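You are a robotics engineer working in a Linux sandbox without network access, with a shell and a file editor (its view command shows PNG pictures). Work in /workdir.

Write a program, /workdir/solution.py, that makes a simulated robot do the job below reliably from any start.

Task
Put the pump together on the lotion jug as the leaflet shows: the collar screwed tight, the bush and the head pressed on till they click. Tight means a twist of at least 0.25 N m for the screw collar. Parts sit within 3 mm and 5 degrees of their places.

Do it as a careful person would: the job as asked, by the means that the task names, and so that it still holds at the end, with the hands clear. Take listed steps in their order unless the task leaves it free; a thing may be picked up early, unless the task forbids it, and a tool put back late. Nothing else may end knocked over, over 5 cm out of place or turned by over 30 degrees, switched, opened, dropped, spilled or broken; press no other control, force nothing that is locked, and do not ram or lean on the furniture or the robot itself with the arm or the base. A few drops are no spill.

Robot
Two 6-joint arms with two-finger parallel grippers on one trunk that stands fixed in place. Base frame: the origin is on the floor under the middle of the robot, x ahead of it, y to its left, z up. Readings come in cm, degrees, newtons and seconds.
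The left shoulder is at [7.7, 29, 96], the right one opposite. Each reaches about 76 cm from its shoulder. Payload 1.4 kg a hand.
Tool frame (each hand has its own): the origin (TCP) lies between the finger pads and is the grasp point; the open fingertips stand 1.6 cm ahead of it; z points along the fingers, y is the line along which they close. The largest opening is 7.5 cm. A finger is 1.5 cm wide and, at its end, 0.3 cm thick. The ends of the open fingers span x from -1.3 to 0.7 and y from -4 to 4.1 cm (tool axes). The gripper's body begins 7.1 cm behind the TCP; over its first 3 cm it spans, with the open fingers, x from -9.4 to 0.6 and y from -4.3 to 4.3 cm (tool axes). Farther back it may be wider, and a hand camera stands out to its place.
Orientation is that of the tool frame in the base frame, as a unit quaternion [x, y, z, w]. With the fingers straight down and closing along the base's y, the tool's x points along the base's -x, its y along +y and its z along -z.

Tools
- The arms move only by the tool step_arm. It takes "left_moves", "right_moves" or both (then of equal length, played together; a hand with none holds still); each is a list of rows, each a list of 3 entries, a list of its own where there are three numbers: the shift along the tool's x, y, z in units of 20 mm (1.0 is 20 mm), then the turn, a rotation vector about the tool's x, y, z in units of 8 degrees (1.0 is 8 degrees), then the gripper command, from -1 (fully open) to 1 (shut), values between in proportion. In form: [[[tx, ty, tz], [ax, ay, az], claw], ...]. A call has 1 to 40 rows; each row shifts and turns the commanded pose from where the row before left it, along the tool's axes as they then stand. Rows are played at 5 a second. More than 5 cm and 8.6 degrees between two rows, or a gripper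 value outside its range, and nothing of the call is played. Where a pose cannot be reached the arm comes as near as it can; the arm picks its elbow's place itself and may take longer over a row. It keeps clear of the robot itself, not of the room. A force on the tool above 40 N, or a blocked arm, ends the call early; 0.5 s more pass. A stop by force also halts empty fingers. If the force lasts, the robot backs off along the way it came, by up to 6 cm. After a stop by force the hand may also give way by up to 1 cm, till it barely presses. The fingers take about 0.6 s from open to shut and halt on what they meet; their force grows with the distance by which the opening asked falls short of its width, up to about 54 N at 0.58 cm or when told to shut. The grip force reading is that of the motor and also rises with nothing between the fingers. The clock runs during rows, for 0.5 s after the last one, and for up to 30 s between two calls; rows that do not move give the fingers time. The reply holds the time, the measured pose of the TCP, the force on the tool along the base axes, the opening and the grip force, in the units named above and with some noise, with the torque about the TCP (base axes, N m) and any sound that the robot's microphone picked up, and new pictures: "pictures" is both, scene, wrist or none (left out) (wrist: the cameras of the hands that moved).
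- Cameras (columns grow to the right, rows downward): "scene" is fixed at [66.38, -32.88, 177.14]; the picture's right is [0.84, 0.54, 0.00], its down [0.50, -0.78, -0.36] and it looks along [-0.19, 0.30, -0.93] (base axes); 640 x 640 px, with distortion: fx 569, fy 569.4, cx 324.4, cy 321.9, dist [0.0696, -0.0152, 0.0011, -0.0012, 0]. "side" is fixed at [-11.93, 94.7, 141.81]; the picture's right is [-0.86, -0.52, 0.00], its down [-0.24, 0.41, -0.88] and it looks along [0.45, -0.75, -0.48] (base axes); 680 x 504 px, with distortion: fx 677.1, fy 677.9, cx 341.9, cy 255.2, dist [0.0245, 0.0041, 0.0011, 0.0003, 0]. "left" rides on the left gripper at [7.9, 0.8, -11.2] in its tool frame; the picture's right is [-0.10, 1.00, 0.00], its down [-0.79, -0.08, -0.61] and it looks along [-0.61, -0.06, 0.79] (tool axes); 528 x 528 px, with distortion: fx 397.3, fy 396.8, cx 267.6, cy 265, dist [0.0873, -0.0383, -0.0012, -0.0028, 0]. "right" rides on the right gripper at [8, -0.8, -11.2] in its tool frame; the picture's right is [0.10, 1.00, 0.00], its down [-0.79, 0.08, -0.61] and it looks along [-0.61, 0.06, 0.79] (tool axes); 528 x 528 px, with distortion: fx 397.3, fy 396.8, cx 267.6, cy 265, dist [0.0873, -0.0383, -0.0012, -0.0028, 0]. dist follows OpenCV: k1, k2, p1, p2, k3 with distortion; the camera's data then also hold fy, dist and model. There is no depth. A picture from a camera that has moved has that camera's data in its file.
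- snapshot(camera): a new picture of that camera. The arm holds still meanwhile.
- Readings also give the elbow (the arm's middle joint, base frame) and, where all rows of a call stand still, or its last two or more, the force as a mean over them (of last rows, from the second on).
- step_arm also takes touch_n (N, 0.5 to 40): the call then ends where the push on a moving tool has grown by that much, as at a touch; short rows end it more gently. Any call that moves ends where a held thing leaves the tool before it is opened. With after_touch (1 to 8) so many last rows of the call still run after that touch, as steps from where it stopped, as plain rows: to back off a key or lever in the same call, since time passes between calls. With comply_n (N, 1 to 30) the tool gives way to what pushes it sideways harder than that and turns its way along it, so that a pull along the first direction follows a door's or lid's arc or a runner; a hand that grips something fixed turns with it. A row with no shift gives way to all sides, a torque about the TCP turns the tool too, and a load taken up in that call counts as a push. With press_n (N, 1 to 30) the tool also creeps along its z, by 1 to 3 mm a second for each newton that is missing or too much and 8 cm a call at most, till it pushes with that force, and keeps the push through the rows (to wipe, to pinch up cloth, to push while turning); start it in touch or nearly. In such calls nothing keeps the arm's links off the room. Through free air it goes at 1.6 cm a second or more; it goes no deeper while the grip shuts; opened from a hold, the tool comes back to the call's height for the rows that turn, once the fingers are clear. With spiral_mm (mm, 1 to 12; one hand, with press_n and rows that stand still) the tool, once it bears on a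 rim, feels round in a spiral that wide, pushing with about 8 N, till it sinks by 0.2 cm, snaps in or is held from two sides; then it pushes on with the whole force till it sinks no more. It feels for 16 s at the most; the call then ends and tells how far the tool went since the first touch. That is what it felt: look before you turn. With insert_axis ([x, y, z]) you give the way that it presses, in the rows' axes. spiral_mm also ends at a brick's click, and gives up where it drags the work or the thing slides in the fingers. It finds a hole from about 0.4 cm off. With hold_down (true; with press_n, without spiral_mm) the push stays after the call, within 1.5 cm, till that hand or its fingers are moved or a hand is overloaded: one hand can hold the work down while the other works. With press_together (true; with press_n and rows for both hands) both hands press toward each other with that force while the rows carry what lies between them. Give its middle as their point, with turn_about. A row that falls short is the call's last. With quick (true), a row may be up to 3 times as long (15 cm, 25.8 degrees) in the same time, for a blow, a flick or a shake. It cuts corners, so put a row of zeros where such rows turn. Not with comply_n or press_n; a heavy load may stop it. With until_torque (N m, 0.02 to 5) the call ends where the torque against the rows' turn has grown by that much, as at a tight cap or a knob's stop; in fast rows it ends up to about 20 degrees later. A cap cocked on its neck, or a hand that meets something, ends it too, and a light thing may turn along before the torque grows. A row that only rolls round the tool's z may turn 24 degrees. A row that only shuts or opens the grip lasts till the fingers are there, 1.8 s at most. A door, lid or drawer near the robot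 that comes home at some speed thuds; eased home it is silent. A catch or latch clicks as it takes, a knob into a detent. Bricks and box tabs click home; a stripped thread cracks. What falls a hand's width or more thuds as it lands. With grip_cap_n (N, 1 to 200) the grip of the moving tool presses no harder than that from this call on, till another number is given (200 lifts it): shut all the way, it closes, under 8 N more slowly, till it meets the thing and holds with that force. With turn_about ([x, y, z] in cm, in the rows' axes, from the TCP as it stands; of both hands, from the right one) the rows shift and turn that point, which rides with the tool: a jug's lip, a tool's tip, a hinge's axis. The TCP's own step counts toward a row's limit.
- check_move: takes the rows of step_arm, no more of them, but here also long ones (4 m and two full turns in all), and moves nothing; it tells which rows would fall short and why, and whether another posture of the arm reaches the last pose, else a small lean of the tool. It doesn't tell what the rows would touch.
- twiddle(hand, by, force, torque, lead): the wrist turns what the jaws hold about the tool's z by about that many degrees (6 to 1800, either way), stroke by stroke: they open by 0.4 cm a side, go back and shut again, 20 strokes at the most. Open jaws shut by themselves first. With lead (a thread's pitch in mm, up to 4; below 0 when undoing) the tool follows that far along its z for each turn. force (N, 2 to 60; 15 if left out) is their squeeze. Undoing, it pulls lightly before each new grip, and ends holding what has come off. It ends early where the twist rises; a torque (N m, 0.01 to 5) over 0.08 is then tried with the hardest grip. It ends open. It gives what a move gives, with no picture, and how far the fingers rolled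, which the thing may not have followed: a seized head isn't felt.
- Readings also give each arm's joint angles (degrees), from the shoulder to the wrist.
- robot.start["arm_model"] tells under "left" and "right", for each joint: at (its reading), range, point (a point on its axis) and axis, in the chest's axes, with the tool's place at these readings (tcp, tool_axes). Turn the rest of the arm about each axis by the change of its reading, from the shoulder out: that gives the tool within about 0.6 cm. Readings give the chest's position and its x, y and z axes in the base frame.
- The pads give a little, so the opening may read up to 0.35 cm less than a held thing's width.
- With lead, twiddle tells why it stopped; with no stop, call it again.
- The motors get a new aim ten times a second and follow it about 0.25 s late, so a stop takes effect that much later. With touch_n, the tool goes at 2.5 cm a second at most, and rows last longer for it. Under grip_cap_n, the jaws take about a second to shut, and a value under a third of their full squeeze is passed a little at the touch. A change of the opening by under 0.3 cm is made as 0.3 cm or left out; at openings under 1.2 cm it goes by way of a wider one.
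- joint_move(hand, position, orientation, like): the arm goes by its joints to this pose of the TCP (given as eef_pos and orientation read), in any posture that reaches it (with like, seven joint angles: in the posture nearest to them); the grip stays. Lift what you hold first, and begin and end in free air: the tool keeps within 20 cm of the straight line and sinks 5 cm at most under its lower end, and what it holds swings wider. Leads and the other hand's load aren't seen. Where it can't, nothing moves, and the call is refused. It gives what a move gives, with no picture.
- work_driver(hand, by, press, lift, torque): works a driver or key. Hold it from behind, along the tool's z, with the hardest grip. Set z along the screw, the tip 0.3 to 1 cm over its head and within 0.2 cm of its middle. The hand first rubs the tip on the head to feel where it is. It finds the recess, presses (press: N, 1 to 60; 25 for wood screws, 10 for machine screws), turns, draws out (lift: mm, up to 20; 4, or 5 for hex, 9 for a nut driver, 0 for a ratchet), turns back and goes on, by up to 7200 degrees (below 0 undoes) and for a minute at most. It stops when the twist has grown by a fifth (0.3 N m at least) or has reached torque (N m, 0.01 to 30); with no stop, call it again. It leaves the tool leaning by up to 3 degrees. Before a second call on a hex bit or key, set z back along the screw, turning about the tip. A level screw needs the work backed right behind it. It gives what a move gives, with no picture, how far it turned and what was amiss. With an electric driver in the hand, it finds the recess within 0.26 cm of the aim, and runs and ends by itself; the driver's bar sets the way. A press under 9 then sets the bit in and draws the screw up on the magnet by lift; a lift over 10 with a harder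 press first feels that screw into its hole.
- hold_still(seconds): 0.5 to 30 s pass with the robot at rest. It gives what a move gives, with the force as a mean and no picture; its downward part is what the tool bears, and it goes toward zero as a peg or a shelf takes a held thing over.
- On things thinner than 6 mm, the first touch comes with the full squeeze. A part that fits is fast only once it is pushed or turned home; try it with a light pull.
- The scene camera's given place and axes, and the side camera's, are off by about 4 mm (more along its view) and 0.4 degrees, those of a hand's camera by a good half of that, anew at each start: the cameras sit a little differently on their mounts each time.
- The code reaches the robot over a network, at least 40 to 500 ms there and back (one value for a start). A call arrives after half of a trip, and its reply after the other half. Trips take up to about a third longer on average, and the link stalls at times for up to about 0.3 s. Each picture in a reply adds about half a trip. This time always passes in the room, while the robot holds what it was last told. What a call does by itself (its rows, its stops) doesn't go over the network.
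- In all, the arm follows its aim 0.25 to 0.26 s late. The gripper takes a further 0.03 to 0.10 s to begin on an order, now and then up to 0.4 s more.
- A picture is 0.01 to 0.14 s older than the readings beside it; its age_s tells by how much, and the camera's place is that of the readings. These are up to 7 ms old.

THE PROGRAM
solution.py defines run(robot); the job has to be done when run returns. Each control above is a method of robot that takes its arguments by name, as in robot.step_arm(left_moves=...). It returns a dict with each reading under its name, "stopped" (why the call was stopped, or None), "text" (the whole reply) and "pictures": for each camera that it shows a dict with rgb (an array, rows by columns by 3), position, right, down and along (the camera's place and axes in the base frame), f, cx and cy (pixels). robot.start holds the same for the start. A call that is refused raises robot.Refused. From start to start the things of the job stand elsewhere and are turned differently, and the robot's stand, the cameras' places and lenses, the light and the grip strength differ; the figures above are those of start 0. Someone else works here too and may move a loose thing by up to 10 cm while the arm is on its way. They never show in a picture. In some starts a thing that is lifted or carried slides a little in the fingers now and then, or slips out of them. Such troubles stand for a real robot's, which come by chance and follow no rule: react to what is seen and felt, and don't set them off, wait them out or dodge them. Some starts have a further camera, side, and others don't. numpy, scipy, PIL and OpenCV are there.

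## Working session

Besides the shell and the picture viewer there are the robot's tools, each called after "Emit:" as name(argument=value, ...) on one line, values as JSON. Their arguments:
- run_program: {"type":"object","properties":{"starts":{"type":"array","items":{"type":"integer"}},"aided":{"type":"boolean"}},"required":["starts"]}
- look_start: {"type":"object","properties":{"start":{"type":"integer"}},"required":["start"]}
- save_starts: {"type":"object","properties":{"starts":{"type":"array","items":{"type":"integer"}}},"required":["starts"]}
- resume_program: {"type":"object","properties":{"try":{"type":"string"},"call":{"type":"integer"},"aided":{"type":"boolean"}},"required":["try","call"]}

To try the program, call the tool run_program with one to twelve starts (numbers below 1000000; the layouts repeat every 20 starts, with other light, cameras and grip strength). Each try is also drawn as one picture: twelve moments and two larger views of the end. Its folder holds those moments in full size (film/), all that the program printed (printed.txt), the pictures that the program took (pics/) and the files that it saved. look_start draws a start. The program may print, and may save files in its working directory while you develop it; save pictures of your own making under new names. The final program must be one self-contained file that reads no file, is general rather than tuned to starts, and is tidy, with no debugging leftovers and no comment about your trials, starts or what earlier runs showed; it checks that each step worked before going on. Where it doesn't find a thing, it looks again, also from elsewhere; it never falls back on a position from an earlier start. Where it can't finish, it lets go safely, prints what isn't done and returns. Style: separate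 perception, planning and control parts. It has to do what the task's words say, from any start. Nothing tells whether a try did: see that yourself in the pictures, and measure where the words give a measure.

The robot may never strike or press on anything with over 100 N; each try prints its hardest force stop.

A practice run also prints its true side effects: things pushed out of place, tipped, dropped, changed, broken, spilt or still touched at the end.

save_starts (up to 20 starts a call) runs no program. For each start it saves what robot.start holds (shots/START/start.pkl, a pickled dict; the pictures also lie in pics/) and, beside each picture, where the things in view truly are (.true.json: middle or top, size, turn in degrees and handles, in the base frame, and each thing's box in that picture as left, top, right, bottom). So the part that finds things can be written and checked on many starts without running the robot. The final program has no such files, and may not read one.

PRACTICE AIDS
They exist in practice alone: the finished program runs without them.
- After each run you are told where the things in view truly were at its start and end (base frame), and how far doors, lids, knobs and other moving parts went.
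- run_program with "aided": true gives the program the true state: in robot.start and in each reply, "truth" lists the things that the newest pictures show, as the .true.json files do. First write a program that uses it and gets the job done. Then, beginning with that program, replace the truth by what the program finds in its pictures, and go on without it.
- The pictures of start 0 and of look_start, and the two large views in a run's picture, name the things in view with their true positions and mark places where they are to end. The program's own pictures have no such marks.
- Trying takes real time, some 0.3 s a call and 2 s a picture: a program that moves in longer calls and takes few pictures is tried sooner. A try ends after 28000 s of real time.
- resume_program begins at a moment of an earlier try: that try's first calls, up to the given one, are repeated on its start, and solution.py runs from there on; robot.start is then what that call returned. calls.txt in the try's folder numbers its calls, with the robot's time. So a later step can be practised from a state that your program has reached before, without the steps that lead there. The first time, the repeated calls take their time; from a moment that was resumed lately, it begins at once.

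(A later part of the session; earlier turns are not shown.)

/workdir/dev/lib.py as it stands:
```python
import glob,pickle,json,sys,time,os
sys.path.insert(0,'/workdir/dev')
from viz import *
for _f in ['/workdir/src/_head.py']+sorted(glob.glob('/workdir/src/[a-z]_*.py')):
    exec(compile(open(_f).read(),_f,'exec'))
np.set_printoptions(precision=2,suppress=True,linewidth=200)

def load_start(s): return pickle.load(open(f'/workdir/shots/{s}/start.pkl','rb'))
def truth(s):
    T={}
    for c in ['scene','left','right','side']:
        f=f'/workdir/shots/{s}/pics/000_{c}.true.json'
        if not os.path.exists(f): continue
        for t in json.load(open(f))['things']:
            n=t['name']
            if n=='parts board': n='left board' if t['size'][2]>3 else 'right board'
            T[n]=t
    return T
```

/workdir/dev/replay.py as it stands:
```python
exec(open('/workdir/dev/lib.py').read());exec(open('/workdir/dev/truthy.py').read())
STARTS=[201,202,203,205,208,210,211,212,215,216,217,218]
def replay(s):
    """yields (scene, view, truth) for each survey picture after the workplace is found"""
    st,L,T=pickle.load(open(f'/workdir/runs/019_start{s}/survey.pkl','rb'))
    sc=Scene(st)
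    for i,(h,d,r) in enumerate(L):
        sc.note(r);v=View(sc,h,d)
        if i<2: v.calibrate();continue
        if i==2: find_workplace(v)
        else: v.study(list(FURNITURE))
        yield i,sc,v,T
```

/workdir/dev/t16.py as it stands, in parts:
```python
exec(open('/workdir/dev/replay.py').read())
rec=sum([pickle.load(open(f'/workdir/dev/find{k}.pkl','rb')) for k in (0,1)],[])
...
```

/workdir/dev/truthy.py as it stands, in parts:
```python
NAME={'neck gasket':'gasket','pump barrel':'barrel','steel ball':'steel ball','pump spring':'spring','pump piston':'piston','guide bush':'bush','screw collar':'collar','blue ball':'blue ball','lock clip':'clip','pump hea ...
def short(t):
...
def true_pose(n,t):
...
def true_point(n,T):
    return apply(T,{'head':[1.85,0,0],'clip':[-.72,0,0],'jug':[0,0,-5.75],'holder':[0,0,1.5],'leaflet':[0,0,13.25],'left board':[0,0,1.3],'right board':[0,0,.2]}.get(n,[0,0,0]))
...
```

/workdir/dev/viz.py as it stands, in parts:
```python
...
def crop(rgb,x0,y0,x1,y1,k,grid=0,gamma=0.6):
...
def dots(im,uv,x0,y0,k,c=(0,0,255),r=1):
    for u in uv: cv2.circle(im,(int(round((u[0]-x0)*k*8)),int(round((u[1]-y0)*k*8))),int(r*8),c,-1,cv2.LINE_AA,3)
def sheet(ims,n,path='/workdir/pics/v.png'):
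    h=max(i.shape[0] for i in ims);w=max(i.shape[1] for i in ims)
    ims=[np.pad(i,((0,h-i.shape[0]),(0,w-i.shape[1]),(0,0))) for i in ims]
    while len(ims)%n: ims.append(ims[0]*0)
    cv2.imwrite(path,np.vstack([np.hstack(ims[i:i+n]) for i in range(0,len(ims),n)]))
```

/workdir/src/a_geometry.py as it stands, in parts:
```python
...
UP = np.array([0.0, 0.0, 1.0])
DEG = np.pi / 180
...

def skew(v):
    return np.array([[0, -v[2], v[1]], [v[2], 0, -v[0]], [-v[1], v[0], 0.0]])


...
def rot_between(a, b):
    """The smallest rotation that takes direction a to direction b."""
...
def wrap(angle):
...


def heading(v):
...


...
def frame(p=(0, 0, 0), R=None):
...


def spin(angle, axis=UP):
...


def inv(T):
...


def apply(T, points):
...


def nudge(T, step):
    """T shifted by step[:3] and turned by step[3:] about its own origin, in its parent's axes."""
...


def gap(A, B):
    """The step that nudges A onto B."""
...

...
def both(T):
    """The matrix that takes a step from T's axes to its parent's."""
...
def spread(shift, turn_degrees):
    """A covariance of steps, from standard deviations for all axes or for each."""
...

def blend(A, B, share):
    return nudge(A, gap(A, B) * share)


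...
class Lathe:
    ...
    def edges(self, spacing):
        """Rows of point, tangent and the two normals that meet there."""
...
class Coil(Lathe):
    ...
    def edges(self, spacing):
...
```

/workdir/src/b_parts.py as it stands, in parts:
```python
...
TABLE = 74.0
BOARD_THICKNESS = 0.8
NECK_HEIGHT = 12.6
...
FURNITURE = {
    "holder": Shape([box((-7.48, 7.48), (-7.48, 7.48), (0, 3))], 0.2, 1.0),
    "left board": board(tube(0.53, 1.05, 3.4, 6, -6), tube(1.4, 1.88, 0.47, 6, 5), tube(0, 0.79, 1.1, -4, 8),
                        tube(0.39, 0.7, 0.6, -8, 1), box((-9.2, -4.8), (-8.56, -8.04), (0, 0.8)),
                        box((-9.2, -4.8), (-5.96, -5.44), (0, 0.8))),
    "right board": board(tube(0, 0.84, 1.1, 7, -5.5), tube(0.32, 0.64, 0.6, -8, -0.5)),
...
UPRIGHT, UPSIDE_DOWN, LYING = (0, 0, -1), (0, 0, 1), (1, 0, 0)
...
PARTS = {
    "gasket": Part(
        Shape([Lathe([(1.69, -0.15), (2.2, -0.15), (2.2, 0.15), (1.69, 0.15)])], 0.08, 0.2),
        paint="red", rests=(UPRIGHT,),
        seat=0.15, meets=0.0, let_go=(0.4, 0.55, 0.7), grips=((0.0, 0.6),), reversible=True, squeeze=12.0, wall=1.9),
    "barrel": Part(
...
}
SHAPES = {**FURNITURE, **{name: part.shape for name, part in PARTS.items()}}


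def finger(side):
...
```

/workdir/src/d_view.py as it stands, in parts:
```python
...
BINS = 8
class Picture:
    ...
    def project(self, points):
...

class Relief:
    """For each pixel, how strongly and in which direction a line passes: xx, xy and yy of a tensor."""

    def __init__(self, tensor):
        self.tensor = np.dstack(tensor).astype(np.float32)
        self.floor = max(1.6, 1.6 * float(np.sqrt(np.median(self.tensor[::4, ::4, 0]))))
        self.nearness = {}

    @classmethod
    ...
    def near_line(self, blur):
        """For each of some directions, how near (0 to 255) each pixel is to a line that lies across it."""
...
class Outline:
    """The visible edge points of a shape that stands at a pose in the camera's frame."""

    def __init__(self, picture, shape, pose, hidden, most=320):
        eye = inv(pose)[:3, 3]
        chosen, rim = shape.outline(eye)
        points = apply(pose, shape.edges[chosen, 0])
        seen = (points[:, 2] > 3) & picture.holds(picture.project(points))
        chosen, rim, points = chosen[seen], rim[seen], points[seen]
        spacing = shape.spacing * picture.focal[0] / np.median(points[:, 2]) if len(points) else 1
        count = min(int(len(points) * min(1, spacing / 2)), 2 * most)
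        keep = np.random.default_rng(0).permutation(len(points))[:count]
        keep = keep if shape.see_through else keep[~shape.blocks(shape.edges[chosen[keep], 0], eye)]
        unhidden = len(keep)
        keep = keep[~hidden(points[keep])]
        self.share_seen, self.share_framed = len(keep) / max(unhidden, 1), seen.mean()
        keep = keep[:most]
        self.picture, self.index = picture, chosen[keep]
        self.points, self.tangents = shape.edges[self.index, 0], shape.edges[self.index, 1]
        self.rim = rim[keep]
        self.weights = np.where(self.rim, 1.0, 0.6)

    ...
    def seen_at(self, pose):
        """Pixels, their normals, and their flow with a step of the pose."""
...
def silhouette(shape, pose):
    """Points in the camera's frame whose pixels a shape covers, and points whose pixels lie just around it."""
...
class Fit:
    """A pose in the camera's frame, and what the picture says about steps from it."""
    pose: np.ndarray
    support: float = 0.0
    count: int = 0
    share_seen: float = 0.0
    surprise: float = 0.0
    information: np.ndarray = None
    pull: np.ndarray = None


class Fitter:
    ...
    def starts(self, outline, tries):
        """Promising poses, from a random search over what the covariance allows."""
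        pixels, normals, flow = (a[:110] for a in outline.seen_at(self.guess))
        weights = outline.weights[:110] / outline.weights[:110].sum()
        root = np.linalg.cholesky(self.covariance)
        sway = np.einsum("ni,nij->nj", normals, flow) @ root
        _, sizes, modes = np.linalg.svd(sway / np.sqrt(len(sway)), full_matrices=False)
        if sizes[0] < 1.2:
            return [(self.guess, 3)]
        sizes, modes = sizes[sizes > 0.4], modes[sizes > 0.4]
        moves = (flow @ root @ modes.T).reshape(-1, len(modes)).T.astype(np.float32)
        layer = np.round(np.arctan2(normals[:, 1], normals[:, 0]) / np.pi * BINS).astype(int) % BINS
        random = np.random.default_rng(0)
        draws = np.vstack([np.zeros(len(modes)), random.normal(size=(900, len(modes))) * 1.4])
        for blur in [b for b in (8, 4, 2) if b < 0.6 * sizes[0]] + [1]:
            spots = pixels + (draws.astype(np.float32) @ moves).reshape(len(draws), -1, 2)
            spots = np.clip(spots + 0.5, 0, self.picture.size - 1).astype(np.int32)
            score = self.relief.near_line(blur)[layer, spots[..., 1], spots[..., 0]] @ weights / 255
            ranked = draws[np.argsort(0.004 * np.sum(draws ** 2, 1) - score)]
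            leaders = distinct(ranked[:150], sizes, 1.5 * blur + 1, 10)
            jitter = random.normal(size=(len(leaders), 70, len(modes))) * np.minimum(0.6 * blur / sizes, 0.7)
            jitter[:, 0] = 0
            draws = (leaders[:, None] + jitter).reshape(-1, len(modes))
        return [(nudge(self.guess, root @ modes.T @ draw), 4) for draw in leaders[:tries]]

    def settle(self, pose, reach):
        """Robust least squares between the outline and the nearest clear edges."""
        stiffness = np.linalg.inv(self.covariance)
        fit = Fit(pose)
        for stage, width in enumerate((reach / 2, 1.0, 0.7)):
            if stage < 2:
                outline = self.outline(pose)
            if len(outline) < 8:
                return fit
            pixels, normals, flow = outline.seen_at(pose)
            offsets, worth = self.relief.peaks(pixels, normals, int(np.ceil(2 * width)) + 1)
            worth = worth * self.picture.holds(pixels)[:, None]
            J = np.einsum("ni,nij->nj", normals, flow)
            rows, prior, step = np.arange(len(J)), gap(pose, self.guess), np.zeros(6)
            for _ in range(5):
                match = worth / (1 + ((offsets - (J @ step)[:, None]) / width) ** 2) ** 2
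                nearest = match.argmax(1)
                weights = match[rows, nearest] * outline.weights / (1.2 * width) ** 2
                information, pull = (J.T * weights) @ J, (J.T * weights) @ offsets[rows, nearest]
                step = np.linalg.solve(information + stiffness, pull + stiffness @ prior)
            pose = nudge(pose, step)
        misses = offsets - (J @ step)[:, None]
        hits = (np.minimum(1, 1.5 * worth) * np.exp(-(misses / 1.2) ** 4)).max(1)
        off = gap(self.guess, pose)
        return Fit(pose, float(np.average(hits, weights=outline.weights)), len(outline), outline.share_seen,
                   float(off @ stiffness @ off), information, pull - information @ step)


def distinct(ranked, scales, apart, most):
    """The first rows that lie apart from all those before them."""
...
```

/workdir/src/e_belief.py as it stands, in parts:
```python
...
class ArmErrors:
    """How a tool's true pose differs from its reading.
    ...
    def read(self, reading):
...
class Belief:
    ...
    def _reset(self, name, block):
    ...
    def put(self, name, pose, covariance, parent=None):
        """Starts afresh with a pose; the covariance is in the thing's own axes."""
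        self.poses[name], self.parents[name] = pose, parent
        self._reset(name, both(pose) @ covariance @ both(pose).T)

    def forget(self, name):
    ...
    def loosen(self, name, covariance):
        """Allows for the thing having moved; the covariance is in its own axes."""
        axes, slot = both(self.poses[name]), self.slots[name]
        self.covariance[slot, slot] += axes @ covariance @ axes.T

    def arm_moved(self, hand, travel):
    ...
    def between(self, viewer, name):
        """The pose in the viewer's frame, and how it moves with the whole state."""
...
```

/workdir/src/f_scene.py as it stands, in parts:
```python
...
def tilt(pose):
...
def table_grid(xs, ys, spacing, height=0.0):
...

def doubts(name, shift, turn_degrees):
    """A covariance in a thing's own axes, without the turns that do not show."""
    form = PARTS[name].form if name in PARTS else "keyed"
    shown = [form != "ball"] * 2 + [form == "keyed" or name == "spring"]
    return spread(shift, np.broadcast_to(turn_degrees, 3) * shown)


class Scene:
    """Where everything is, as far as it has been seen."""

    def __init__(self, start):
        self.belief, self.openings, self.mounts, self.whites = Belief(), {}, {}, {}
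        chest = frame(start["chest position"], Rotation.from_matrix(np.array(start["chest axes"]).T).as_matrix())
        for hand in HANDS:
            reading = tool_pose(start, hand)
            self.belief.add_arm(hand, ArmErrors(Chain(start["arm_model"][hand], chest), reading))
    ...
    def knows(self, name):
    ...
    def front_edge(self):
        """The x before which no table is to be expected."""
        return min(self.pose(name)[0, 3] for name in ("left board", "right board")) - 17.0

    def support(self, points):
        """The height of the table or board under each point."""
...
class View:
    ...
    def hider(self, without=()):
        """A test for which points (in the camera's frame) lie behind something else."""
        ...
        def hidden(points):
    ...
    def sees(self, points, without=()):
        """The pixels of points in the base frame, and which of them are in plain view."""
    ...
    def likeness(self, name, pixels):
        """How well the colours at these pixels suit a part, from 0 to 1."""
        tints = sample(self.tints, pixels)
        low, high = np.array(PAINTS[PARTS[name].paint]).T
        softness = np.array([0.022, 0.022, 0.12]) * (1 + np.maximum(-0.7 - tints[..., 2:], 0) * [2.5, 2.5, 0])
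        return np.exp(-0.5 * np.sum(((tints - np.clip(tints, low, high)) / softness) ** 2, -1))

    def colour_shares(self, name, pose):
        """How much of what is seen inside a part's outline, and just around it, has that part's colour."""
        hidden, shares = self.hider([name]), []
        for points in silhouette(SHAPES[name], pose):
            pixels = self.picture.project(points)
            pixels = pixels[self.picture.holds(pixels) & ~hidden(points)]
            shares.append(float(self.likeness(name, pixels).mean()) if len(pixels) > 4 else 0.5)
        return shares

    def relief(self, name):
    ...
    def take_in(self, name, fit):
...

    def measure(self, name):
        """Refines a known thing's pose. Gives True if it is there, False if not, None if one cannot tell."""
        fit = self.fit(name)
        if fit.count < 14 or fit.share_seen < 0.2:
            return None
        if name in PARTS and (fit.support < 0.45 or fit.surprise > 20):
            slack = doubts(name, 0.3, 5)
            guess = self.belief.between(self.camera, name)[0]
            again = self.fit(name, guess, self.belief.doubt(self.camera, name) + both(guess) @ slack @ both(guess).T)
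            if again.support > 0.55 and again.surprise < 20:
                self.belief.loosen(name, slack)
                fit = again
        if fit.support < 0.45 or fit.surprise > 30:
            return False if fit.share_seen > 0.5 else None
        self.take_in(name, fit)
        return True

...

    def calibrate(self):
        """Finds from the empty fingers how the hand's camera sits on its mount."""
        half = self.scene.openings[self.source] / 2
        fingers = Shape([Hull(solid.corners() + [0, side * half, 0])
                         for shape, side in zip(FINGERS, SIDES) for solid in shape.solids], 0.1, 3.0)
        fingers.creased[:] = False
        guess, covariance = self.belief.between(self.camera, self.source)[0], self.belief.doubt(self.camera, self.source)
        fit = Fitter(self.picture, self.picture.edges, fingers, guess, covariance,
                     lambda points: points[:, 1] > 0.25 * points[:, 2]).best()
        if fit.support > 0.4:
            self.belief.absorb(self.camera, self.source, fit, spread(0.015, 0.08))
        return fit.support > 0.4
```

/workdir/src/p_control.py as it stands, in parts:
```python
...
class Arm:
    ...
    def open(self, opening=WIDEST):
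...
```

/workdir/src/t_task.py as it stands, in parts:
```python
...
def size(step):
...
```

```bash
cd /workdir; cat > src/g_finder.py <<'E'
# ======================================================================================
# Perception 4: finding things whose place is not known
# ======================================================================================

def line_score(relief, pixels, normals, weights, blur):
    """How well outlines (rows of pixels) lie on the picture's lines, from 0 to 1."""
    nearness = relief.near_line(blur)
    spots = np.clip(pixels + 0.5, 0, np.array(nearness.shape[:0:-1]) - 1).astype(np.int32)
    return nearness[direction_bin(normals), spots[..., 1], spots[..., 0]] @ (weights / weights.sum() / 255)


def find_furniture(view, name, height, xs, ys):
    """Searches a range of the table for a thing that stands about square to the robot."""
    back, ranked = inv(view.pose), []
    middle = np.array([np.mean(xs), np.mean(ys), TABLE + height])
    shifts = table_grid(xs, ys, 0.7, height).reshape(-1, 3) - middle
    for yaw in np.arange(-21, 22, 3) * DEG:
        pose = back @ frame(middle) @ spin(yaw)
        outline = Outline(view.picture, SHAPES[name], pose, most=120)
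        if len(outline) > 20:
            pixels = view.picture.project(apply(pose, outline.points) + (shifts @ back[:3, :3].T)[:, None])
            scores = line_score(view.picture.edges, pixels, outline.seen_at(pose)[1], outline.weights, 2)
            ranked += [(-scores[k], *(middle + shifts[k]), yaw) for k in np.argsort(-scores)[:8]]
    found = []
    for _, *place, yaw in distinct(np.array(sorted(ranked)), [0, 1, 1, 0, 12], 1.5, 4):
        guess = back @ frame(place) @ spin(yaw)
        doubt = restated(spread((0.6, 0.6, 0.02), (0.02, 0.02, 2.5)), guess) + spread((0, 0, 0.6), 0)
        fit = view.fit(name, guess, doubt)
        if fit.support > 0.5 and fit.share_seen > 0.3 and (name not in PAINTED or view.colour_shares(name, fit.pose)[0] > 0.4):
            found.append((fit, frame(place) @ spin(yaw)))
    if found:
        fit, pose = max(found, key=lambda each: each[0].support)
        view.belief.put(name, pose, spread((3, 3, 0.01), (0.01, 0.01, 5)))
        view.take_in(name, fit)
    return bool(found)


def find_workplace(view):
    """Finds the jug, then its holder, the leaflet and the boards, unless they still stand where they stood."""
    scene = view.scene

    def unknown(name):
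        return not scene.knows(name) or view.measure(name) is False

    if unknown("jug") and not find_furniture(view, "jug", NECK_HEIGHT, (30, 62), (-22, 22)) and not scene.knows("jug"):
        return False
    x, y = scene.pose("jug")[:2, 3]
    for name, height, xs, ys in (("holder", 0, (-1.5, 1.5), (-1.5, 1.5)), ("leaflet", 0, (27, 45), (-18, 18)),
                                 ("left board", BOARD_THICKNESS, (-14, 16), (16, 44)),
                                 ("right board", BOARD_THICKNESS, (-14, 16), (-44, -16))):
        if unknown(name):
            find_furniture(view, name, height, np.add(xs, x), np.add(ys, y))
    return all(map(scene.knows, FURNITURE))


def likely_spots(view, name):
    """Points just over the table where the picture has a patch of a part's colour, the most promising first."""
    cell, radius = 0.3, min(SHAPES[name].radius, 3.0)
    grid = table_grid((view.scene.front_edge(), 90), (-62, 62), cell, 1.5)
    free = view.sees(grid[::2, ::2], [name])[1].astype(np.uint8)
    free = cv2.erode(free, np.ones((2, 2))).repeat(2, 0).repeat(2, 1)[:grid.shape[0], :grid.shape[1]]
    likeness = view.likeness(name, view.picture.project(apply(inv(view.pose), grid)))
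    score = (cv2.GaussianBlur(likeness * free, (0, 0), 0.55 * radius / cell)
             - 1.3 * cv2.GaussianBlur(likeness, (0, 0), 1.8 * radius / cell))
    peaks = (score > 0.03) & (score == cv2.dilate(score, np.ones((7, 7))))
    return list(distinct(grid[peaks][np.argsort(-score[peaks])], 1, radius + 0.5, 6 if radius < 1.5 else 3))


def resting_poses(name):
    """The ways in which a part can lie on a level surface, with its middle over the origin."""
    part = PARTS[name]
    for down in part.rests:
        pose = frame(R=rot_between(down, -UP)) @ frame(-part.shape.centre)
        pose[2, 3] -= apply(pose, part.shape.corners)[:, 2].min()
        alike = part.form == "ball" or part.form == "round" and down in (UPRIGHT, UPSIDE_DOWN)
        for yaw in np.linspace(0, 2 * np.pi, 1 if alike else 12 + int(3 * part.shape.radius), endpoint=False):
            yield spin(yaw) @ pose


def guesses_at(view, name, spot):
    """Resting poses near a spot, each with how well it suits the picture's colours and lines."""
    shape, picture, back, eye = SHAPES[name], view.picture, inv(view.pose), view.pose[:3, 3]
    reach, floor = 0.5 * shape.radius + 0.2, float(view.scene.support(spot))
    shifts = np.array([(x, y, 0) for x, y in product(np.linspace(-reach, reach, 11), repeat=2)])
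    moves = (shifts @ back[:3, :3].T)[:, None]
    blur = 2 if reach / 5 * picture.focal[0] / size(spot - eye) < 3 else 4
    for rest in resting_poses(name):
        middle = eye + (spot - eye) * (floor + apply(rest, shape.centre)[2] - eye[2]) / (spot[2] - eye[2])
        pose = frame([*middle[:2], floor]) @ rest
        inside, around = (view.likeness(name, picture.project(points[::len(points) // 50 + 1] + moves)).mean(1)
                          for points in silhouette(shape, back @ pose))
        if (inside - around).max() > 0.15 and len(outline := Outline(picture, shape, back @ pose, most=70)) > 10:
            pixels = picture.project(apply(back @ pose, outline.points) + moves)
            lines = line_score(view.relief(name), pixels, outline.seen_at(back @ pose)[1], outline.weights, blur)
            score = lines + inside - around
            yield score.max(), frame(shifts[score.argmax()]) @ pose


def sightings(view, name):
    """The fits of a loose part that a picture bears out, each with its worth."""
    spots = [spot for spot in likely_spots(view, name) if size(spot - view.pose[:3, 3]) < 48]
    guesses = sorted((guess for spot in spots for guess in guesses_at(view, name, spot)), key=lambda guess: -guess[0])
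    for score, pose in guesses[:6]:
        guess = inv(view.pose) @ pose
        covariance = restated(doubts(name, 0.35, 8, rolled=True), guess)
        fit = view.fit(name, guess, covariance) if score > 0.8 * guesses[0][0] else Fit(guess)
        if fit.support > 0.35:
            fit = view.fit(name, fit.pose, covariance / 4)
            inside, around = view.colour_shares(name, fit.pose)
            strain = gap(guess, fit.pose) @ np.linalg.pinv(covariance) @ gap(guess, fit.pose)
            if (fit.support > (0.45 if shiny(name) else 0.62) and inside > max(0.3, 1.8 * around)
                    and fit.count > 14 and fit.share_seen > 0.7 and fit.share_framed > 0.85):
                yield fit.support + 0.5 * (inside - around) - 0.004 * strain, fit


def find_part(view, name):
    """Searches a picture for a loose part, and enters it in the scene if it is there."""
    _, fit = max(sightings(view, name), key=lambda sighting: sighting[0], default=(0, None))
    if fit is not None:
        view.belief.put(name, view.pose @ fit.pose, doubts(name, 0.5, 8, rolled=True))
        view.take_in(name, fit)
    return fit is not None
E
python - <<'E'
p='/workdir/src/a_geometry.py';s=open(p).read()
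s=s.replace('''def skew(v):''','''def size(v):
    return float(np.linalg.norm(v))


def skew(v):''')
s=s.replace('''def blend(A, B, share):
    return nudge(A, gap(A, B) * share)
''','''def restated(covariance, T):
    """A covariance in T's axes, restated in its parent's."""
    return both(T) @ covariance @ both(T).T
''')
open(p,'w').write(s)

p='/workdir/src/b_parts.py';s=open(p).read()
s=s.replace('''SHAPES = {**FURNITURE, **{name: part.shape for name, part in PARTS.items()}}
''','''SHAPES = {**FURNITURE, **{name: part.shape for name, part in PARTS.items()}}
PAINTED = {"leaflet": "white", **{name: part.paint for name, part in PARTS.items()}}
''')
open(p,'w').write(s)

p='/workdir/src/d_view.py';s=open(p).read()
s=s.replace('''class Relief:''','''def direction_bin(normals):
    return np.round(np.arctan2(normals[:, 1], normals[:, 0]) / np.pi * BINS).astype(int) % BINS


class Relief:''')
s=s.replace('''        layer = np.round(np.arctan2(normals[:, 1], normals[:, 0]) / np.pi * BINS).astype(int) % BINS
        random = np.random.default_rng(0)
        draws = np.vstack([np.zeros(len(modes)), random.normal(size=(900, len(modes))) * 1.4])
''','''        layer, random = direction_bin(normals), np.random.default_rng(0)
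        count = int(np.clip(500 * np.prod(np.maximum(sizes / 6, 1)), 900, 8000))
        draws = np.vstack([np.zeros(len(modes)), random.normal(size=(count, len(modes))) * 1.4])
''')
s=s.replace('''shape, pose, hidden, most=320):''','''shape, pose, hidden=None, most=320):''')
s=s.replace('''        keep = keep[~hidden(points[keep])]
''','''        keep = keep[~hidden(points[keep])] if hidden else keep
''')
s=s.replace('''    share_seen: float = 0.0
''','''    share_seen: float = 0.0
    share_framed: float = 0.0
''')
s=s.replace('''len(outline), outline.share_seen,
                   float(off''','''len(outline), outline.share_seen,
                   outline.share_framed, float(off''')
open(p,'w').write(s)

p='/workdir/src/e_belief.py';s=open(p).read()
s=s.replace('''self._reset(name, both(pose) @ covariance @ both(pose).T)''','''self._reset(name, restated(covariance, pose))''')
s=s.replace('''        axes, slot = both(self.poses[name]), self.slots[name]
        self.covariance[slot, slot] += axes @ covariance @ axes.T
''','''        self.covariance[self.slots[name], self.slots[name]] += restated(covariance, self.poses[name])

    def distrust(self, hand):
        """Allows for what was learnt about an arm being wrong."""
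        self.covariance[self.slots[hand], self.slots[hand]] += np.diag(ArmErrors.SIGMA ** 2)

    def saved(self):
        return dict(self.poses), self.covariance.copy(), {hand: arm.values.copy() for hand, arm in self.arms.items()}

    def restore(self, saved):
        self.poses, self.covariance = dict(saved[0]), saved[1].copy()
        for hand, values in saved[2].items():
            self.arms[hand].values = values.copy()
''')
open(p,'w').write(s)

p='/workdir/src/f_scene.py';s=open(p).read()
a=s.index('def doubts(name');b=s.index('class Scene')
s=s[:a]+'''def shiny(name):
    return PAINTED.get(name) == "steel"


def doubts(name, shift, turn_degrees, rolled=False):
    """A covariance in a thing's own axes, without the turns that do not show. The spring's roll does show."""
    form = PARTS[name].form if name in PARTS else "keyed"
    degrees = np.broadcast_to(turn_degrees, 3) * ([form != "ball"] * 2 + [form == "keyed" or name == "spring"])
    return spread(shift, [*degrees[:2], 100 if rolled and name == "spring" else degrees[2]])


'''+s[b:]
s=s.replace('PAINTS[PARTS[name].paint]','PAINTS[PAINTED[name]]').replace("suit a part, from","suit a thing, from").replace("inside a part's outline, and just around it, has that part's colour","inside a thing's outline, and just around it, has that thing's colour")
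a=s.index('    def measure(self');b=s.index('    def calibrate(self')
s=s[:a]+'''    def bears_out(self, name, fit):
        """Whether a fit is a true sight of the thing."""
        return (fit.support > (0.4 if shiny(name) else 0.47) and fit.surprise < 24 and fit.count >= 14
                and (name not in PARTS or self.colour_shares(name, fit.pose)[0] > 0.25))

    def measure(self, name, slack=None):
        """Refines a known thing's pose. Gives True if it is there, False if not, None if one cannot tell.

        Where the thing is not seen in its place, it may have moved by the slack, a covariance in its own axes.
        """
        guess, doubt = self.belief.between(self.camera, name)[0], self.belief.doubt(self.camera, name)
        fit = self.fit(name, guess, doubt)
        if fit.count < 14 or fit.share_seen < 0.2:
            return None
        seen = self.bears_out(name, fit)
        if slack is not None and (not seen or fit.support < 0.6):
            again = self.fit(name, guess, doubt + restated(slack, guess))
            if again.support > max(0.55, fit.support + 0.12) and self.bears_out(name, again):
                self.belief.loosen(name, slack)
                fit, seen = again, True
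        if seen:
            self.take_in(name, fit)
            return True
        gone = fit.count > 60 if name in FURNITURE else self.colour_shares(name, guess)[0] < 0.2
        return False if gone and fit.share_seen > 0.5 else None

    def study(self, names):
        """Measures things, and allows for the loose and the held ones having shifted."""
        slacks = {name: doubts(name, 0.4, 7, rolled=True) for name in PARTS if self.belief.parents.get(name) != "jug"}
        return {name: self.measure(name, slacks.get(name)) for name in names if self.scene.knows(name)}

    def register(self):
        """Finds where the camera is while its arm's errors are unknown: most of the furniture has to agree."""
        before = self.belief.saved()
        fits = {name: self.fit(name) for name in FURNITURE}
        for first in sorted(fits, key=lambda name: -fits[name].support * min(fits[name].count, 200)):
            seen = list(self.study(dict.fromkeys([first, *FURNITURE])).values())
            if seen.count(True) >= 2 + 2 * seen.count(False):
                return True
            self.belief.restore(before)
        return False

'''+s[b:]
open(p,'w').write(s)
E
sed -i 's/else: v.study(list(FURNITURE))/elif i in(3,7): ok=v.register();ok or print(s,i,"NOT REGISTERED")\n        else: r=v.study(list(FURNITURE));False in r.values() and print(s,i,r)/' dev/replay.py
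sed -i '/^def size(step)/,/^$/d' src/t_task.py
cat > dev/t17.py <<'E'
exec(open('/workdir/dev/replay.py').read())
ORDER=sorted(PARTS,key=shiny)
for s in STARTS[int(sys.argv[1])::2]:
    t=time.time();when={}
    for i,sc,v,T in replay(s):
        if i==2: leads={n:[round(size((p-T[n]['centre'])[:2]),1) for p in likely_spots(v,n)] for n in PARTS if n in T};continue
        for n,ok in v.study(PARTS).items():
            if ok is False: print(s,i,n,'GONE');sc.belief.forget(n)
        for n in ORDER:
            if not sc.knows(n) and find_part(v,n): when[n]=i
    off=true_point('jug',sc.pose('jug'))-T['jug']['centre'] if 'jug' in T else 0
    print(s,'t %.0f'%(time.time()-t),off,'missing',[n for n in PARTS if not sc.knows(n)],'bad leads',{n:l for n,l in leads.items() if not l or l[0]>3.5})
    for n in PARTS:
        if sc.knows(n) and n in T:
            e=true_point(n,sc.pose(n))-T[n]['centre']-off;tl=tilt(sc.pose(n))/DEG
            if size(e)>.6 or (PARTS[n].form!='ball' and min(abs(tl-T[n]['tilt']),abs(180-tl-T[n]['tilt']) if PARTS[n].reversible else 99)>4): print('    ',n,when[n],e,'tilt %.0f'%tl,T[n]['tilt'])
E
export OMP_NUM_THREADS=1; time (python dev/t17.py 0 > /tmp/o0 2>&1 & python dev/t17.py 1 >/tmp/o1 2>&1; wait); cat /tmp/o0 /tmp/o1
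```

```text
201 4 {'holder': True, 'left board': False, 'right board': None, 'leaflet': True, 'jug': None}
201 5 {'holder': True, 'left board': False, 'right board': None, 'leaflet': None, 'jug': True}
201 8 {'holder': None, 'left board': None, 'right board': True, 'leaflet': False, 'jug': None}
201 t 14 [-0.01 -0.25 -0.05] missing ['barrel', 'head'] bad leads {'gasket': [51.1, 1.5], 'barrel': [3.7, 21.0, 23.6], 'spring': [17.0, 71.6, 0.3], 'piston': [49.0, 22.9, 19.6], 'collar': [23.0, 1.1, 82.9]}
203 5 {'holder': True, 'left board': False, 'right board': None, 'leaflet': None, 'jug': None}
203 t 14 [ 0.18  0.14 -0.05] missing ['barrel'] bad leads {'gasket': [59.9, 1.8], 'spring': [41.4, 75.4, 36.7], 'piston': [51.3, 79.8, 64.4], 'head': [18.5, 40.2, 2.1]}
     steel ball 3 [ 12.35 -46.93  -0.65] tilt 0 0
     spring 6 [ 0.27 -0.05  0.19] tilt 9 0
208 t 14 [ 0.29 -0.2  -0.05] missing ['barrel', 'bush', 'collar'] bad leads {'gasket': [51.4, 2.6], 'barrel': [3.9, 35.4, 25.8], 'spring': [30.9, 11.0, 1.6], 'head': [27.6, 1.2, 60.2]}
     piston 6 [ 0.45  0.19 -0.25] tilt 9 0
211 t 14 [ 0.04 -0.12 -0.05] missing ['spring', 'bush', 'collar'] bad leads {'barrel': [3.7, 28.0, 52.1], 'steel ball': [14.7, 0.6, 25.0, 56.2, 52.4, 51.9], 'spring': [29.0, 69.9, 6.3], 'piston': [68.7, 22.6, 0.9], 'collar': [15.3, 1.2, 64.3]}
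215 8 {'holder': True, 'left board': None, 'right board': True, 'leaflet': False, 'jug': None}
215 9 {'holder': True, 'left board': None, 'right board': False, 'leaflet': True, 'jug': None}
215 t 15 [-0.42  0.1  -0.05] missing [] bad leads {'gasket': [63.5, 1.7], 'barrel': [4.2, 18.5, 73.1], 'spring': [32.3, 52.3, 33.8], 'piston': [73.2, 54.2, 1.9], 'head': [21.4, 3.1, 103.3]}
217 5 {'holder': True, 'left board': False, 'right board': None, 'leaflet': None, 'jug': None}
217 t 21 [ 0.27 -0.2  -0.05] missing [] bad leads {'gasket': [56.7, 1.2], 'steel ball': [39.5, 36.7, 23.7, 49.1, 51.4, 33.5], 'spring': [71.9, 10.1, 58.5], 'piston': [13.3, 63.6, 77.0], 'head': [11.3, 2.6, 36.9]}
     spring 6 [0.42 0.12 0.16] tilt 11 0
     piston 6 [ 0.64  0.95 -0.28] tilt 17 0
     clip 10 [ 0.26 -0.11 -0.12] tilt 6 0
202 7 steel ball GONE
202 t 16 [ 0.58 -0.04 -0.05] missing ['collar'] bad leads {'spring': [7.8, 38.9, 59.5], 'piston': [30.3, 16.2, 47.1], 'head': [18.9, 43.0, 1.2]}
     steel ball 7 [ 10.71 -12.17   0.08] tilt 0 0
205 t 13 [ 0.4  -0.05 -0.05] missing ['bush'] bad leads {'gasket': [52.6, 1.6], 'steel ball': [15.2, 23.0, 76.4, 65.3, 77.0, 102.7], 'spring': [25.1, 42.6, 53.7], 'piston': [58.6, 23.3, 69.5], 'head': [11.4, 1.0, 59.1]}
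     steel ball 4 [14.76  4.53 -0.2 ] tilt 0 0
210 t 13 [-0.03 -0.4  -0.06] missing [] bad leads {'spring': [16.4, 78.0, 0.3], 'piston': [55.4, 22.5, 7.4], 'collar': [19.3, 8.0, 66.5], 'clip': []}
     piston 4 [ 0.74 -0.12 -0.53] tilt 13 0
212 t 15 [-0.81 -0.12 -0.05] missing [] bad leads {'spring': [20.8, 49.7, 32.0], 'piston': [73.5, 13.8, 55.1], 'head': [17.2, 1.6, 60.1]}
216 4 {'holder': True, 'left board': False, 'right board': None, 'leaflet': True, 'jug': None}
216 5 {'holder': True, 'left board': False, 'right board': None, 'leaflet': None, 'jug': None}
216 t 19 [-0.16 -0.32 -0.05] missing ['collar'] bad leads {'spring': [24.6, 1.3, 71.6], 'piston': [26.1, 70.3, 0.3], 'head': [28.2, 2.2, 70.9]}
     spring 5 [0.46 0.55 0.74] tilt 20 0
     blue ball 10 [ 0.02 -0.61 -0.44] tilt 0 0
218 t 26 [ 0.5   0.32 -0.05] missing ['barrel', 'piston'] bad leads {'spring': [19.8, 56.9, 43.7], 'piston': [62.9, 50.2, 18.2], 'head': [12.7, 0.6, 56.3]}
real	1m41.166s
user	3m10.550s
sys	0m0.604s
```

```bash
cd /workdir; cat > dev/t18.py <<'E'
exec(open('/workdir/dev/replay.py').read())
ims=[]
for s,want,n in ((201,4,'left board'),(203,5,'left board'),(216,5,'left board'),(215,9,'right board'),(201,8,'leaflet'),(217,5,'left board')):
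    for i,sc,v,T in replay(s):
        if i==want:
            f=v.fit(n);im=crop(v.picture.rgb,0,0,528,400,.9)
            for P,c in ((f.pose,(0,0,255)),(sc.belief.between(v.camera,n)[0],(0,255,255))): dots(im,Outline(v.picture,SHAPES[n],P,v.hider([n])).seen_at(P)[0],0,0,.9,c,.6)
            print(s,i,f.support,f.surprise,f.count,v.picture.edges.floor);ims.append(im);break
sheet(ims,3)
E
OMP_NUM_THREADS=1 python dev/t18.py | grep -v holder
```

```text
201 4 0.40924531562771804 8.776984425414353 320 1.6
203 5 0.290741777733035 0.6571387090500633 320 2.39129810333252
216 5 0.15924313791658323 0.3076707340487965 320 1.941357421875
215 9 0.349887193843927 7.879224137655983 320 1.6
201 8 0.46492399730756684 5.624540266490028 160 1.6
217 5 0.4143609329819987 11.44156526047326 320 1.6
```

View /workdir/pics/v.png

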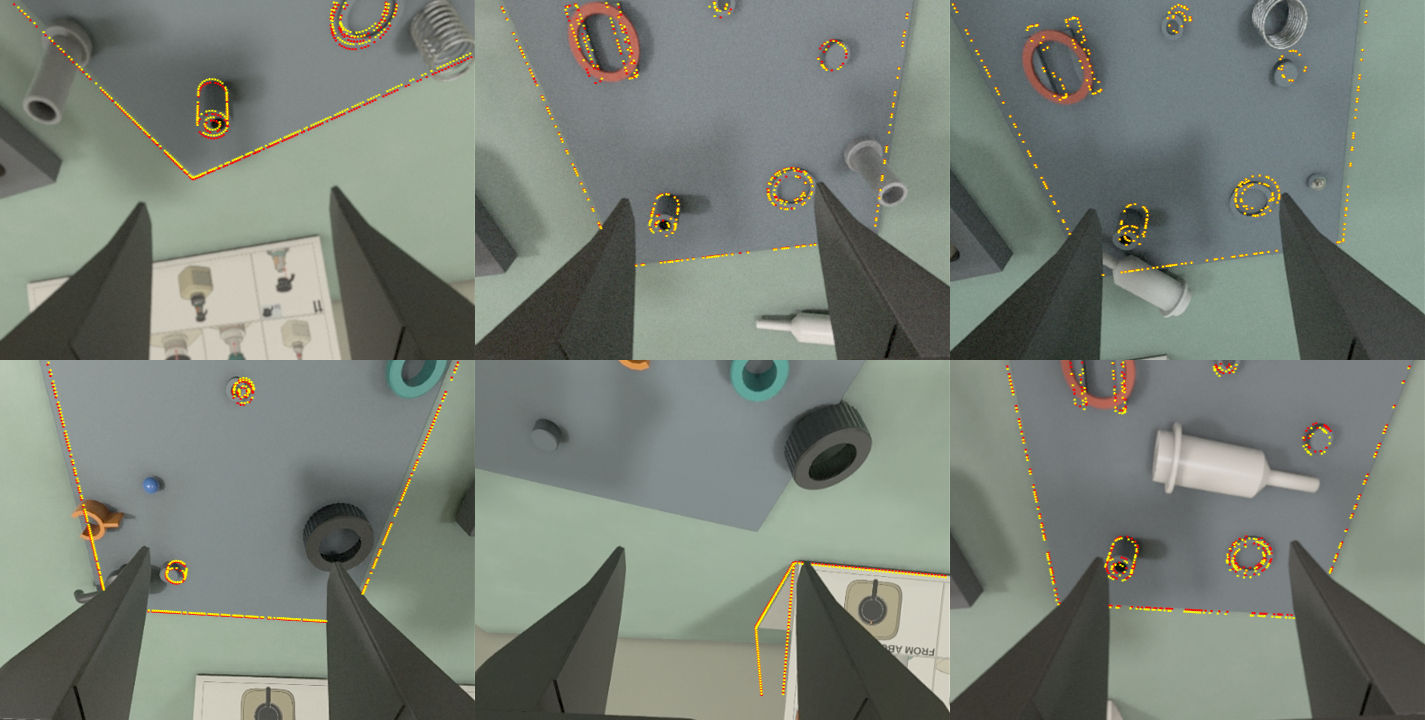

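```bash
cd /workdir; cat > dev/t19.py <<'E'
exec(open('/workdir/dev/replay.py').read())
from collections import Counter
C={}
for s in list(range(20))+list(range(100,120)):
    for n,t in truth(s).items(): C.setdefault(n,Counter())[(tuple(t['size']),t['centre'][2] if n in('left board','right board','lotion jug','jug holder','leaflet') else 0)]+=1
for n,c in C.items(): print(n,c.most_common(3))
for s in (216,215,203):
  for i,sc,v,T in replay(s):
    h=v.source
    print(s,i,h,' '.join('%s %s %.1f'%(n[:5],(true_point(n,sc.pose(n))-T[n]['centre']).round(1),wrap(heading(sc.pose(n)[:3,0])-heading(true_pose(n,T[n])[:3,0]))/DEG) for n in ('jug','holder','left board','right board','leaflet') if n in T), (np.sum(((sc.arms[h].values-ArmErrors.USUAL)/ArmErrors.SIGMA)**2)).round() if h in HANDS else '')
E
OMP_NUM_THREADS=1 python dev/t19.py | grep -v "{'holder" | cut -c1-220
```

```text
neck gasket [(((4.4, 4.4, 0.3), 0), 40)]
pump barrel [(((4.4, 4.4, 12.1), 0), 40)]
steel ball [(((1.4, 1.4, 1.4), 0), 40)]
pump spring [(((2.5, 2.5, 4.5), 0), 40)]
pump piston [(((2.6, 2.6, 7.0), 0), 40)]
blue ball [(((1.2, 1.2, 1.2), 0), 40)]
lock clip [(((2.6, 3.3, 2.0), 0), 40)]
guide bush [(((3.2, 3.2, 1.8), 0), 40)]
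screw collar [(((5.4, 5.4, 2.3), 0), 40)]
pump head [(((3.8, 7.5, 2.8), 0), 40)]
left board [(((25.6, 25.6, 4.2), 76.1), 37)]
lotion jug [(((10.4, 10.4, 11.5), 80.9), 25)]
jug holder [(((15.0, 15.0, 3.0), 75.5), 25)]
right board [(((25.6, 25.6, 2.0), 75.0), 40)]
leaflet [(((42.0, 19.3, 26.5), 87.3), 1)]
216 2 scene jug [-0.1 -0.  -0. ] -0.1 holde [-0.1 -0.   0. ] 0.1 left  [-0.1  0.5  0. ] -0.0 right [-0.1 -0.7  0. ] 0.0 leafl [ 0.3 -0.6 -0.1] -0.1 
216 3 left jug [-0.1 -0.2 -0. ] 0.2 holde [-0.1 -0.2  0. ] -0.1 left  [-0.2  0.3  0. ] -0.1 right [-0.2 -0.9  0. ] -0.1 leafl [ 0.3 -0.8 -0.1] -0.0 1.0
216 4 left jug [-0.1 -0.3 -0. ] 0.4 holde [-0.1 -0.3  0. ] 0.0 left  [-0.3  0.2  0. ] 0.1 right [-0.1 -1.   0. ] 0.1 leafl [ 0.3 -0.7 -0.1] 0.1 1.0
216 5 left jug [-0.2 -0.3 -0. ] 0.4 holde [-0.1 -0.3  0. ] -0.0 left  [-0.3  0.2  0. ] 0.1 right [-0.2 -1.  -0. ] 0.1 leafl [ 0.2 -0.8 -0.1] 0.1 2.0
216 6 left jug [-0.1 -0.5 -0. ] 0.1 holde [-0.  -0.5 -0. ] -0.1 left  [-0.1 -0.1  0. ] -0.0 right [-0.2 -1.2  0. ] -0.1 leafl [ 0.3 -1.  -0.1] -0.0 6.0
216 7 right jug [-0.2 -0.4 -0.1] 0.5 holde [-0.2 -0.3  0. ] -0.1 left  [-0.2  0.2  0. ] -0.0 right [-0.3 -1.   0. ] -0.1 leafl [ 0.3 -0.9 -0.1] -0.1 2.0
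216 8 right jug [-0.1 -0.3 -0.1] 0.6 holde [-0.1 -0.2  0. ] -0.1 left  [-0.1  0.3  0. ] 0.1 right [-0.1 -0.9  0. ] 0.1 leafl [ 0.4 -0.8 -0.1] -0.1 6.0
216 9 right jug [-0.1 -0.3 -0.1] 0.6 holde [-0.  -0.2  0. ] -0.1 left  [-0.1  0.3  0. ] 0.1 right [-0.1 -0.9  0. ] 0.1 leafl [ 0.4 -0.8 -0.1] -0.1 6.0
216 10 right jug [-0.1 -0.3 -0.1] 0.6 holde [-0.1 -0.3  0. ] -0.1 left  [-0.1  0.3  0. ] 0.1 right [-0.2 -0.9  0. ] 0.1 leafl [ 0.3 -0.8 -0.1] -0.1 7.0
215 2 scene jug [ 0.1  0.7 -0.1] 2.0 holde [ 0.2  0.8 -0. ] 0.1 left  [0.  0.5 0. ] 0.5 right [0.1 1.1 0. ] 0.8 leafl [ 1.3  0.9 -0. ] 0.3 
215 3 left jug [-0.3  0.1 -0.1] 1.0 holde [-0.2  0.1 -0. ] -0.0 left  [-0.4 -0.2 -0. ] 0.5 right [-0.2  0.5  0. ] 0.5 leafl [ 0.9  0.3 -0.1] 0.4 5.0
215 4 left jug [-0.4  0.1 -0. ] 0.9 holde [-0.3  0.2 -0. ] -0.1 left  [-0.5 -0.1  0. ] 0.2 right [-0.3  0.5  0. ] 0.5 leafl [ 0.7  0.4 -0.1] 0.4 9.0
215 5 left jug [-0.4  0.2 -0.1] 0.9 holde [-0.4  0.2 -0. ] -0.1 left  [-0.5 -0.1  0. ] 0.2 right [-0.4  0.5  0. ] 0.5 leafl [ 0.7  0.4 -0.1] 0.4 11.0
215 6 left jug [-0.4  0.1 -0.1] 0.9 holde [-0.3  0.2 -0. ] -0.1 left  [-0.5 -0.1  0. ] 0.2 right [-0.4  0.5  0. ] 0.5 leafl [ 0.7  0.3 -0.1] 0.4 10.0
215 7 right jug [-0.7  0.2 -0.1] 0.9 holde [-0.6  0.3 -0. ] 0.0 left  [-0.7  0.1  0. ] 0.3 right [-0.6  0.7  0. ] 0.6 leafl [ 0.4  0.6 -0.1] 0.5 5.0
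215 8 right jug [-0.7  0.2 -0.1] 1.0 holde [-0.6  0.2 -0. ] 0.2 left  [-0.8  0.1  0. ] 0.5 right [-0.5  0.7  0. ] 0.8 leafl [ 0.4  0.6 -0.1] 0.6 7.0
215 9 right jug [-0.7  0.2 -0.1] 1.0 holde [-0.7  0.2 -0. ] 0.1 left  [-0.8  0.1  0. ] 0.4 right [-0.6  0.7  0. ] 0.7 leafl [ 0.4  0.6 -0.1] 0.6 8.0
215 10 right jug [-0.8  0.2 -0.1] 0.9 holde [-0.8  0.2 -0. ] 0.1 left  [-0.9 -0.   0. ] 0.3 right [-0.8  0.6  0. ] 0.7 leafl [ 0.2  0.5 -0.1] 0.5 14.0
203 2 scene jug [ 0.3  0.1 -0.1] -0.7 holde [ 0.3  0.1 -0. ] 0.2 left  [ 0.4 -0.2  0. ] -0.0 right [0.5 0.5 0. ] 0.3 leafl [ 1.8 -0.3 -0.1] 0.5 
203 3 left jug [ 0.   0.1 -0.1] 0.3 holde [0.1 0.1 0. ] 0.6 left  [ 0.1 -0.1  0. ] 0.0 right [ 0.3  0.5 -0. ] 0.6 leafl [ 1.7 -0.2 -0. ] 0.5 2.0
203 4 left jug [ 0.1  0.2 -0.1] 0.3 holde [0.1 0.3 0. ] 0.5 left  [ 0.1  0.1 -0. ] 0.1 right [0.3 0.6 0. ] 0.5 leafl [ 1.7 -0.1 -0. ] 0.5 3.0
203 5 left jug [ 0.1  0.2 -0.1] 0.3 holde [0.1 0.3 0. ] 0.5 left  [ 0.1  0.1 -0. ] 0.1 right [0.3 0.6 0. ] 0.5 leafl [ 1.7 -0.1 -0. ] 0.5 2.0
203 6 left jug [ 0.1  0.3 -0.1] 0.2 holde [0.1 0.3 0. ] 0.4 left  [ 0.   0.2 -0. ] 0.1 right [ 0.2  0.7 -0. ] 0.5 leafl [ 1.7 -0.1 -0. ] 0.4 6.0
203 7 right jug [ 0.4  0.3 -0.1] 0.5 holde [0.4 0.3 0. ] 0.4 left  [ 0.3  0.3 -0. ] 0.2 right [0.7 0.7 0. ] 0.6 leafl [ 2.1 -0.  -0. ] 0.5 4.0
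203 8 right jug [ 0.4  0.3 -0.1] 0.3 holde [0.4 0.3 0. ] 0.3 left  [ 0.4  0.2 -0. ] 0.1 right [ 0.6  0.6 -0. ] 0.3 leafl [ 2.  -0.1 -0. ] 0.3 7.0
203 9 right jug [ 0.4  0.3 -0.1] 0.3 holde [0.4 0.3 0. ] 0.3 left  [ 0.4  0.3 -0. ] 0.1 right [ 0.6  0.6 -0. ] 0.3 leafl [ 2.  -0.1 -0. ] 0.3 6.0
203 10 right jug [ 0.4  0.3 -0.1] 0.3 holde [0.4 0.3 0. ] 0.3 left  [ 0.4  0.2 -0. ] 0.1 right [ 0.6  0.6 -0. ] 0.4 leafl [ 2.  -0.1 -0. ] 0.4 7.0
```

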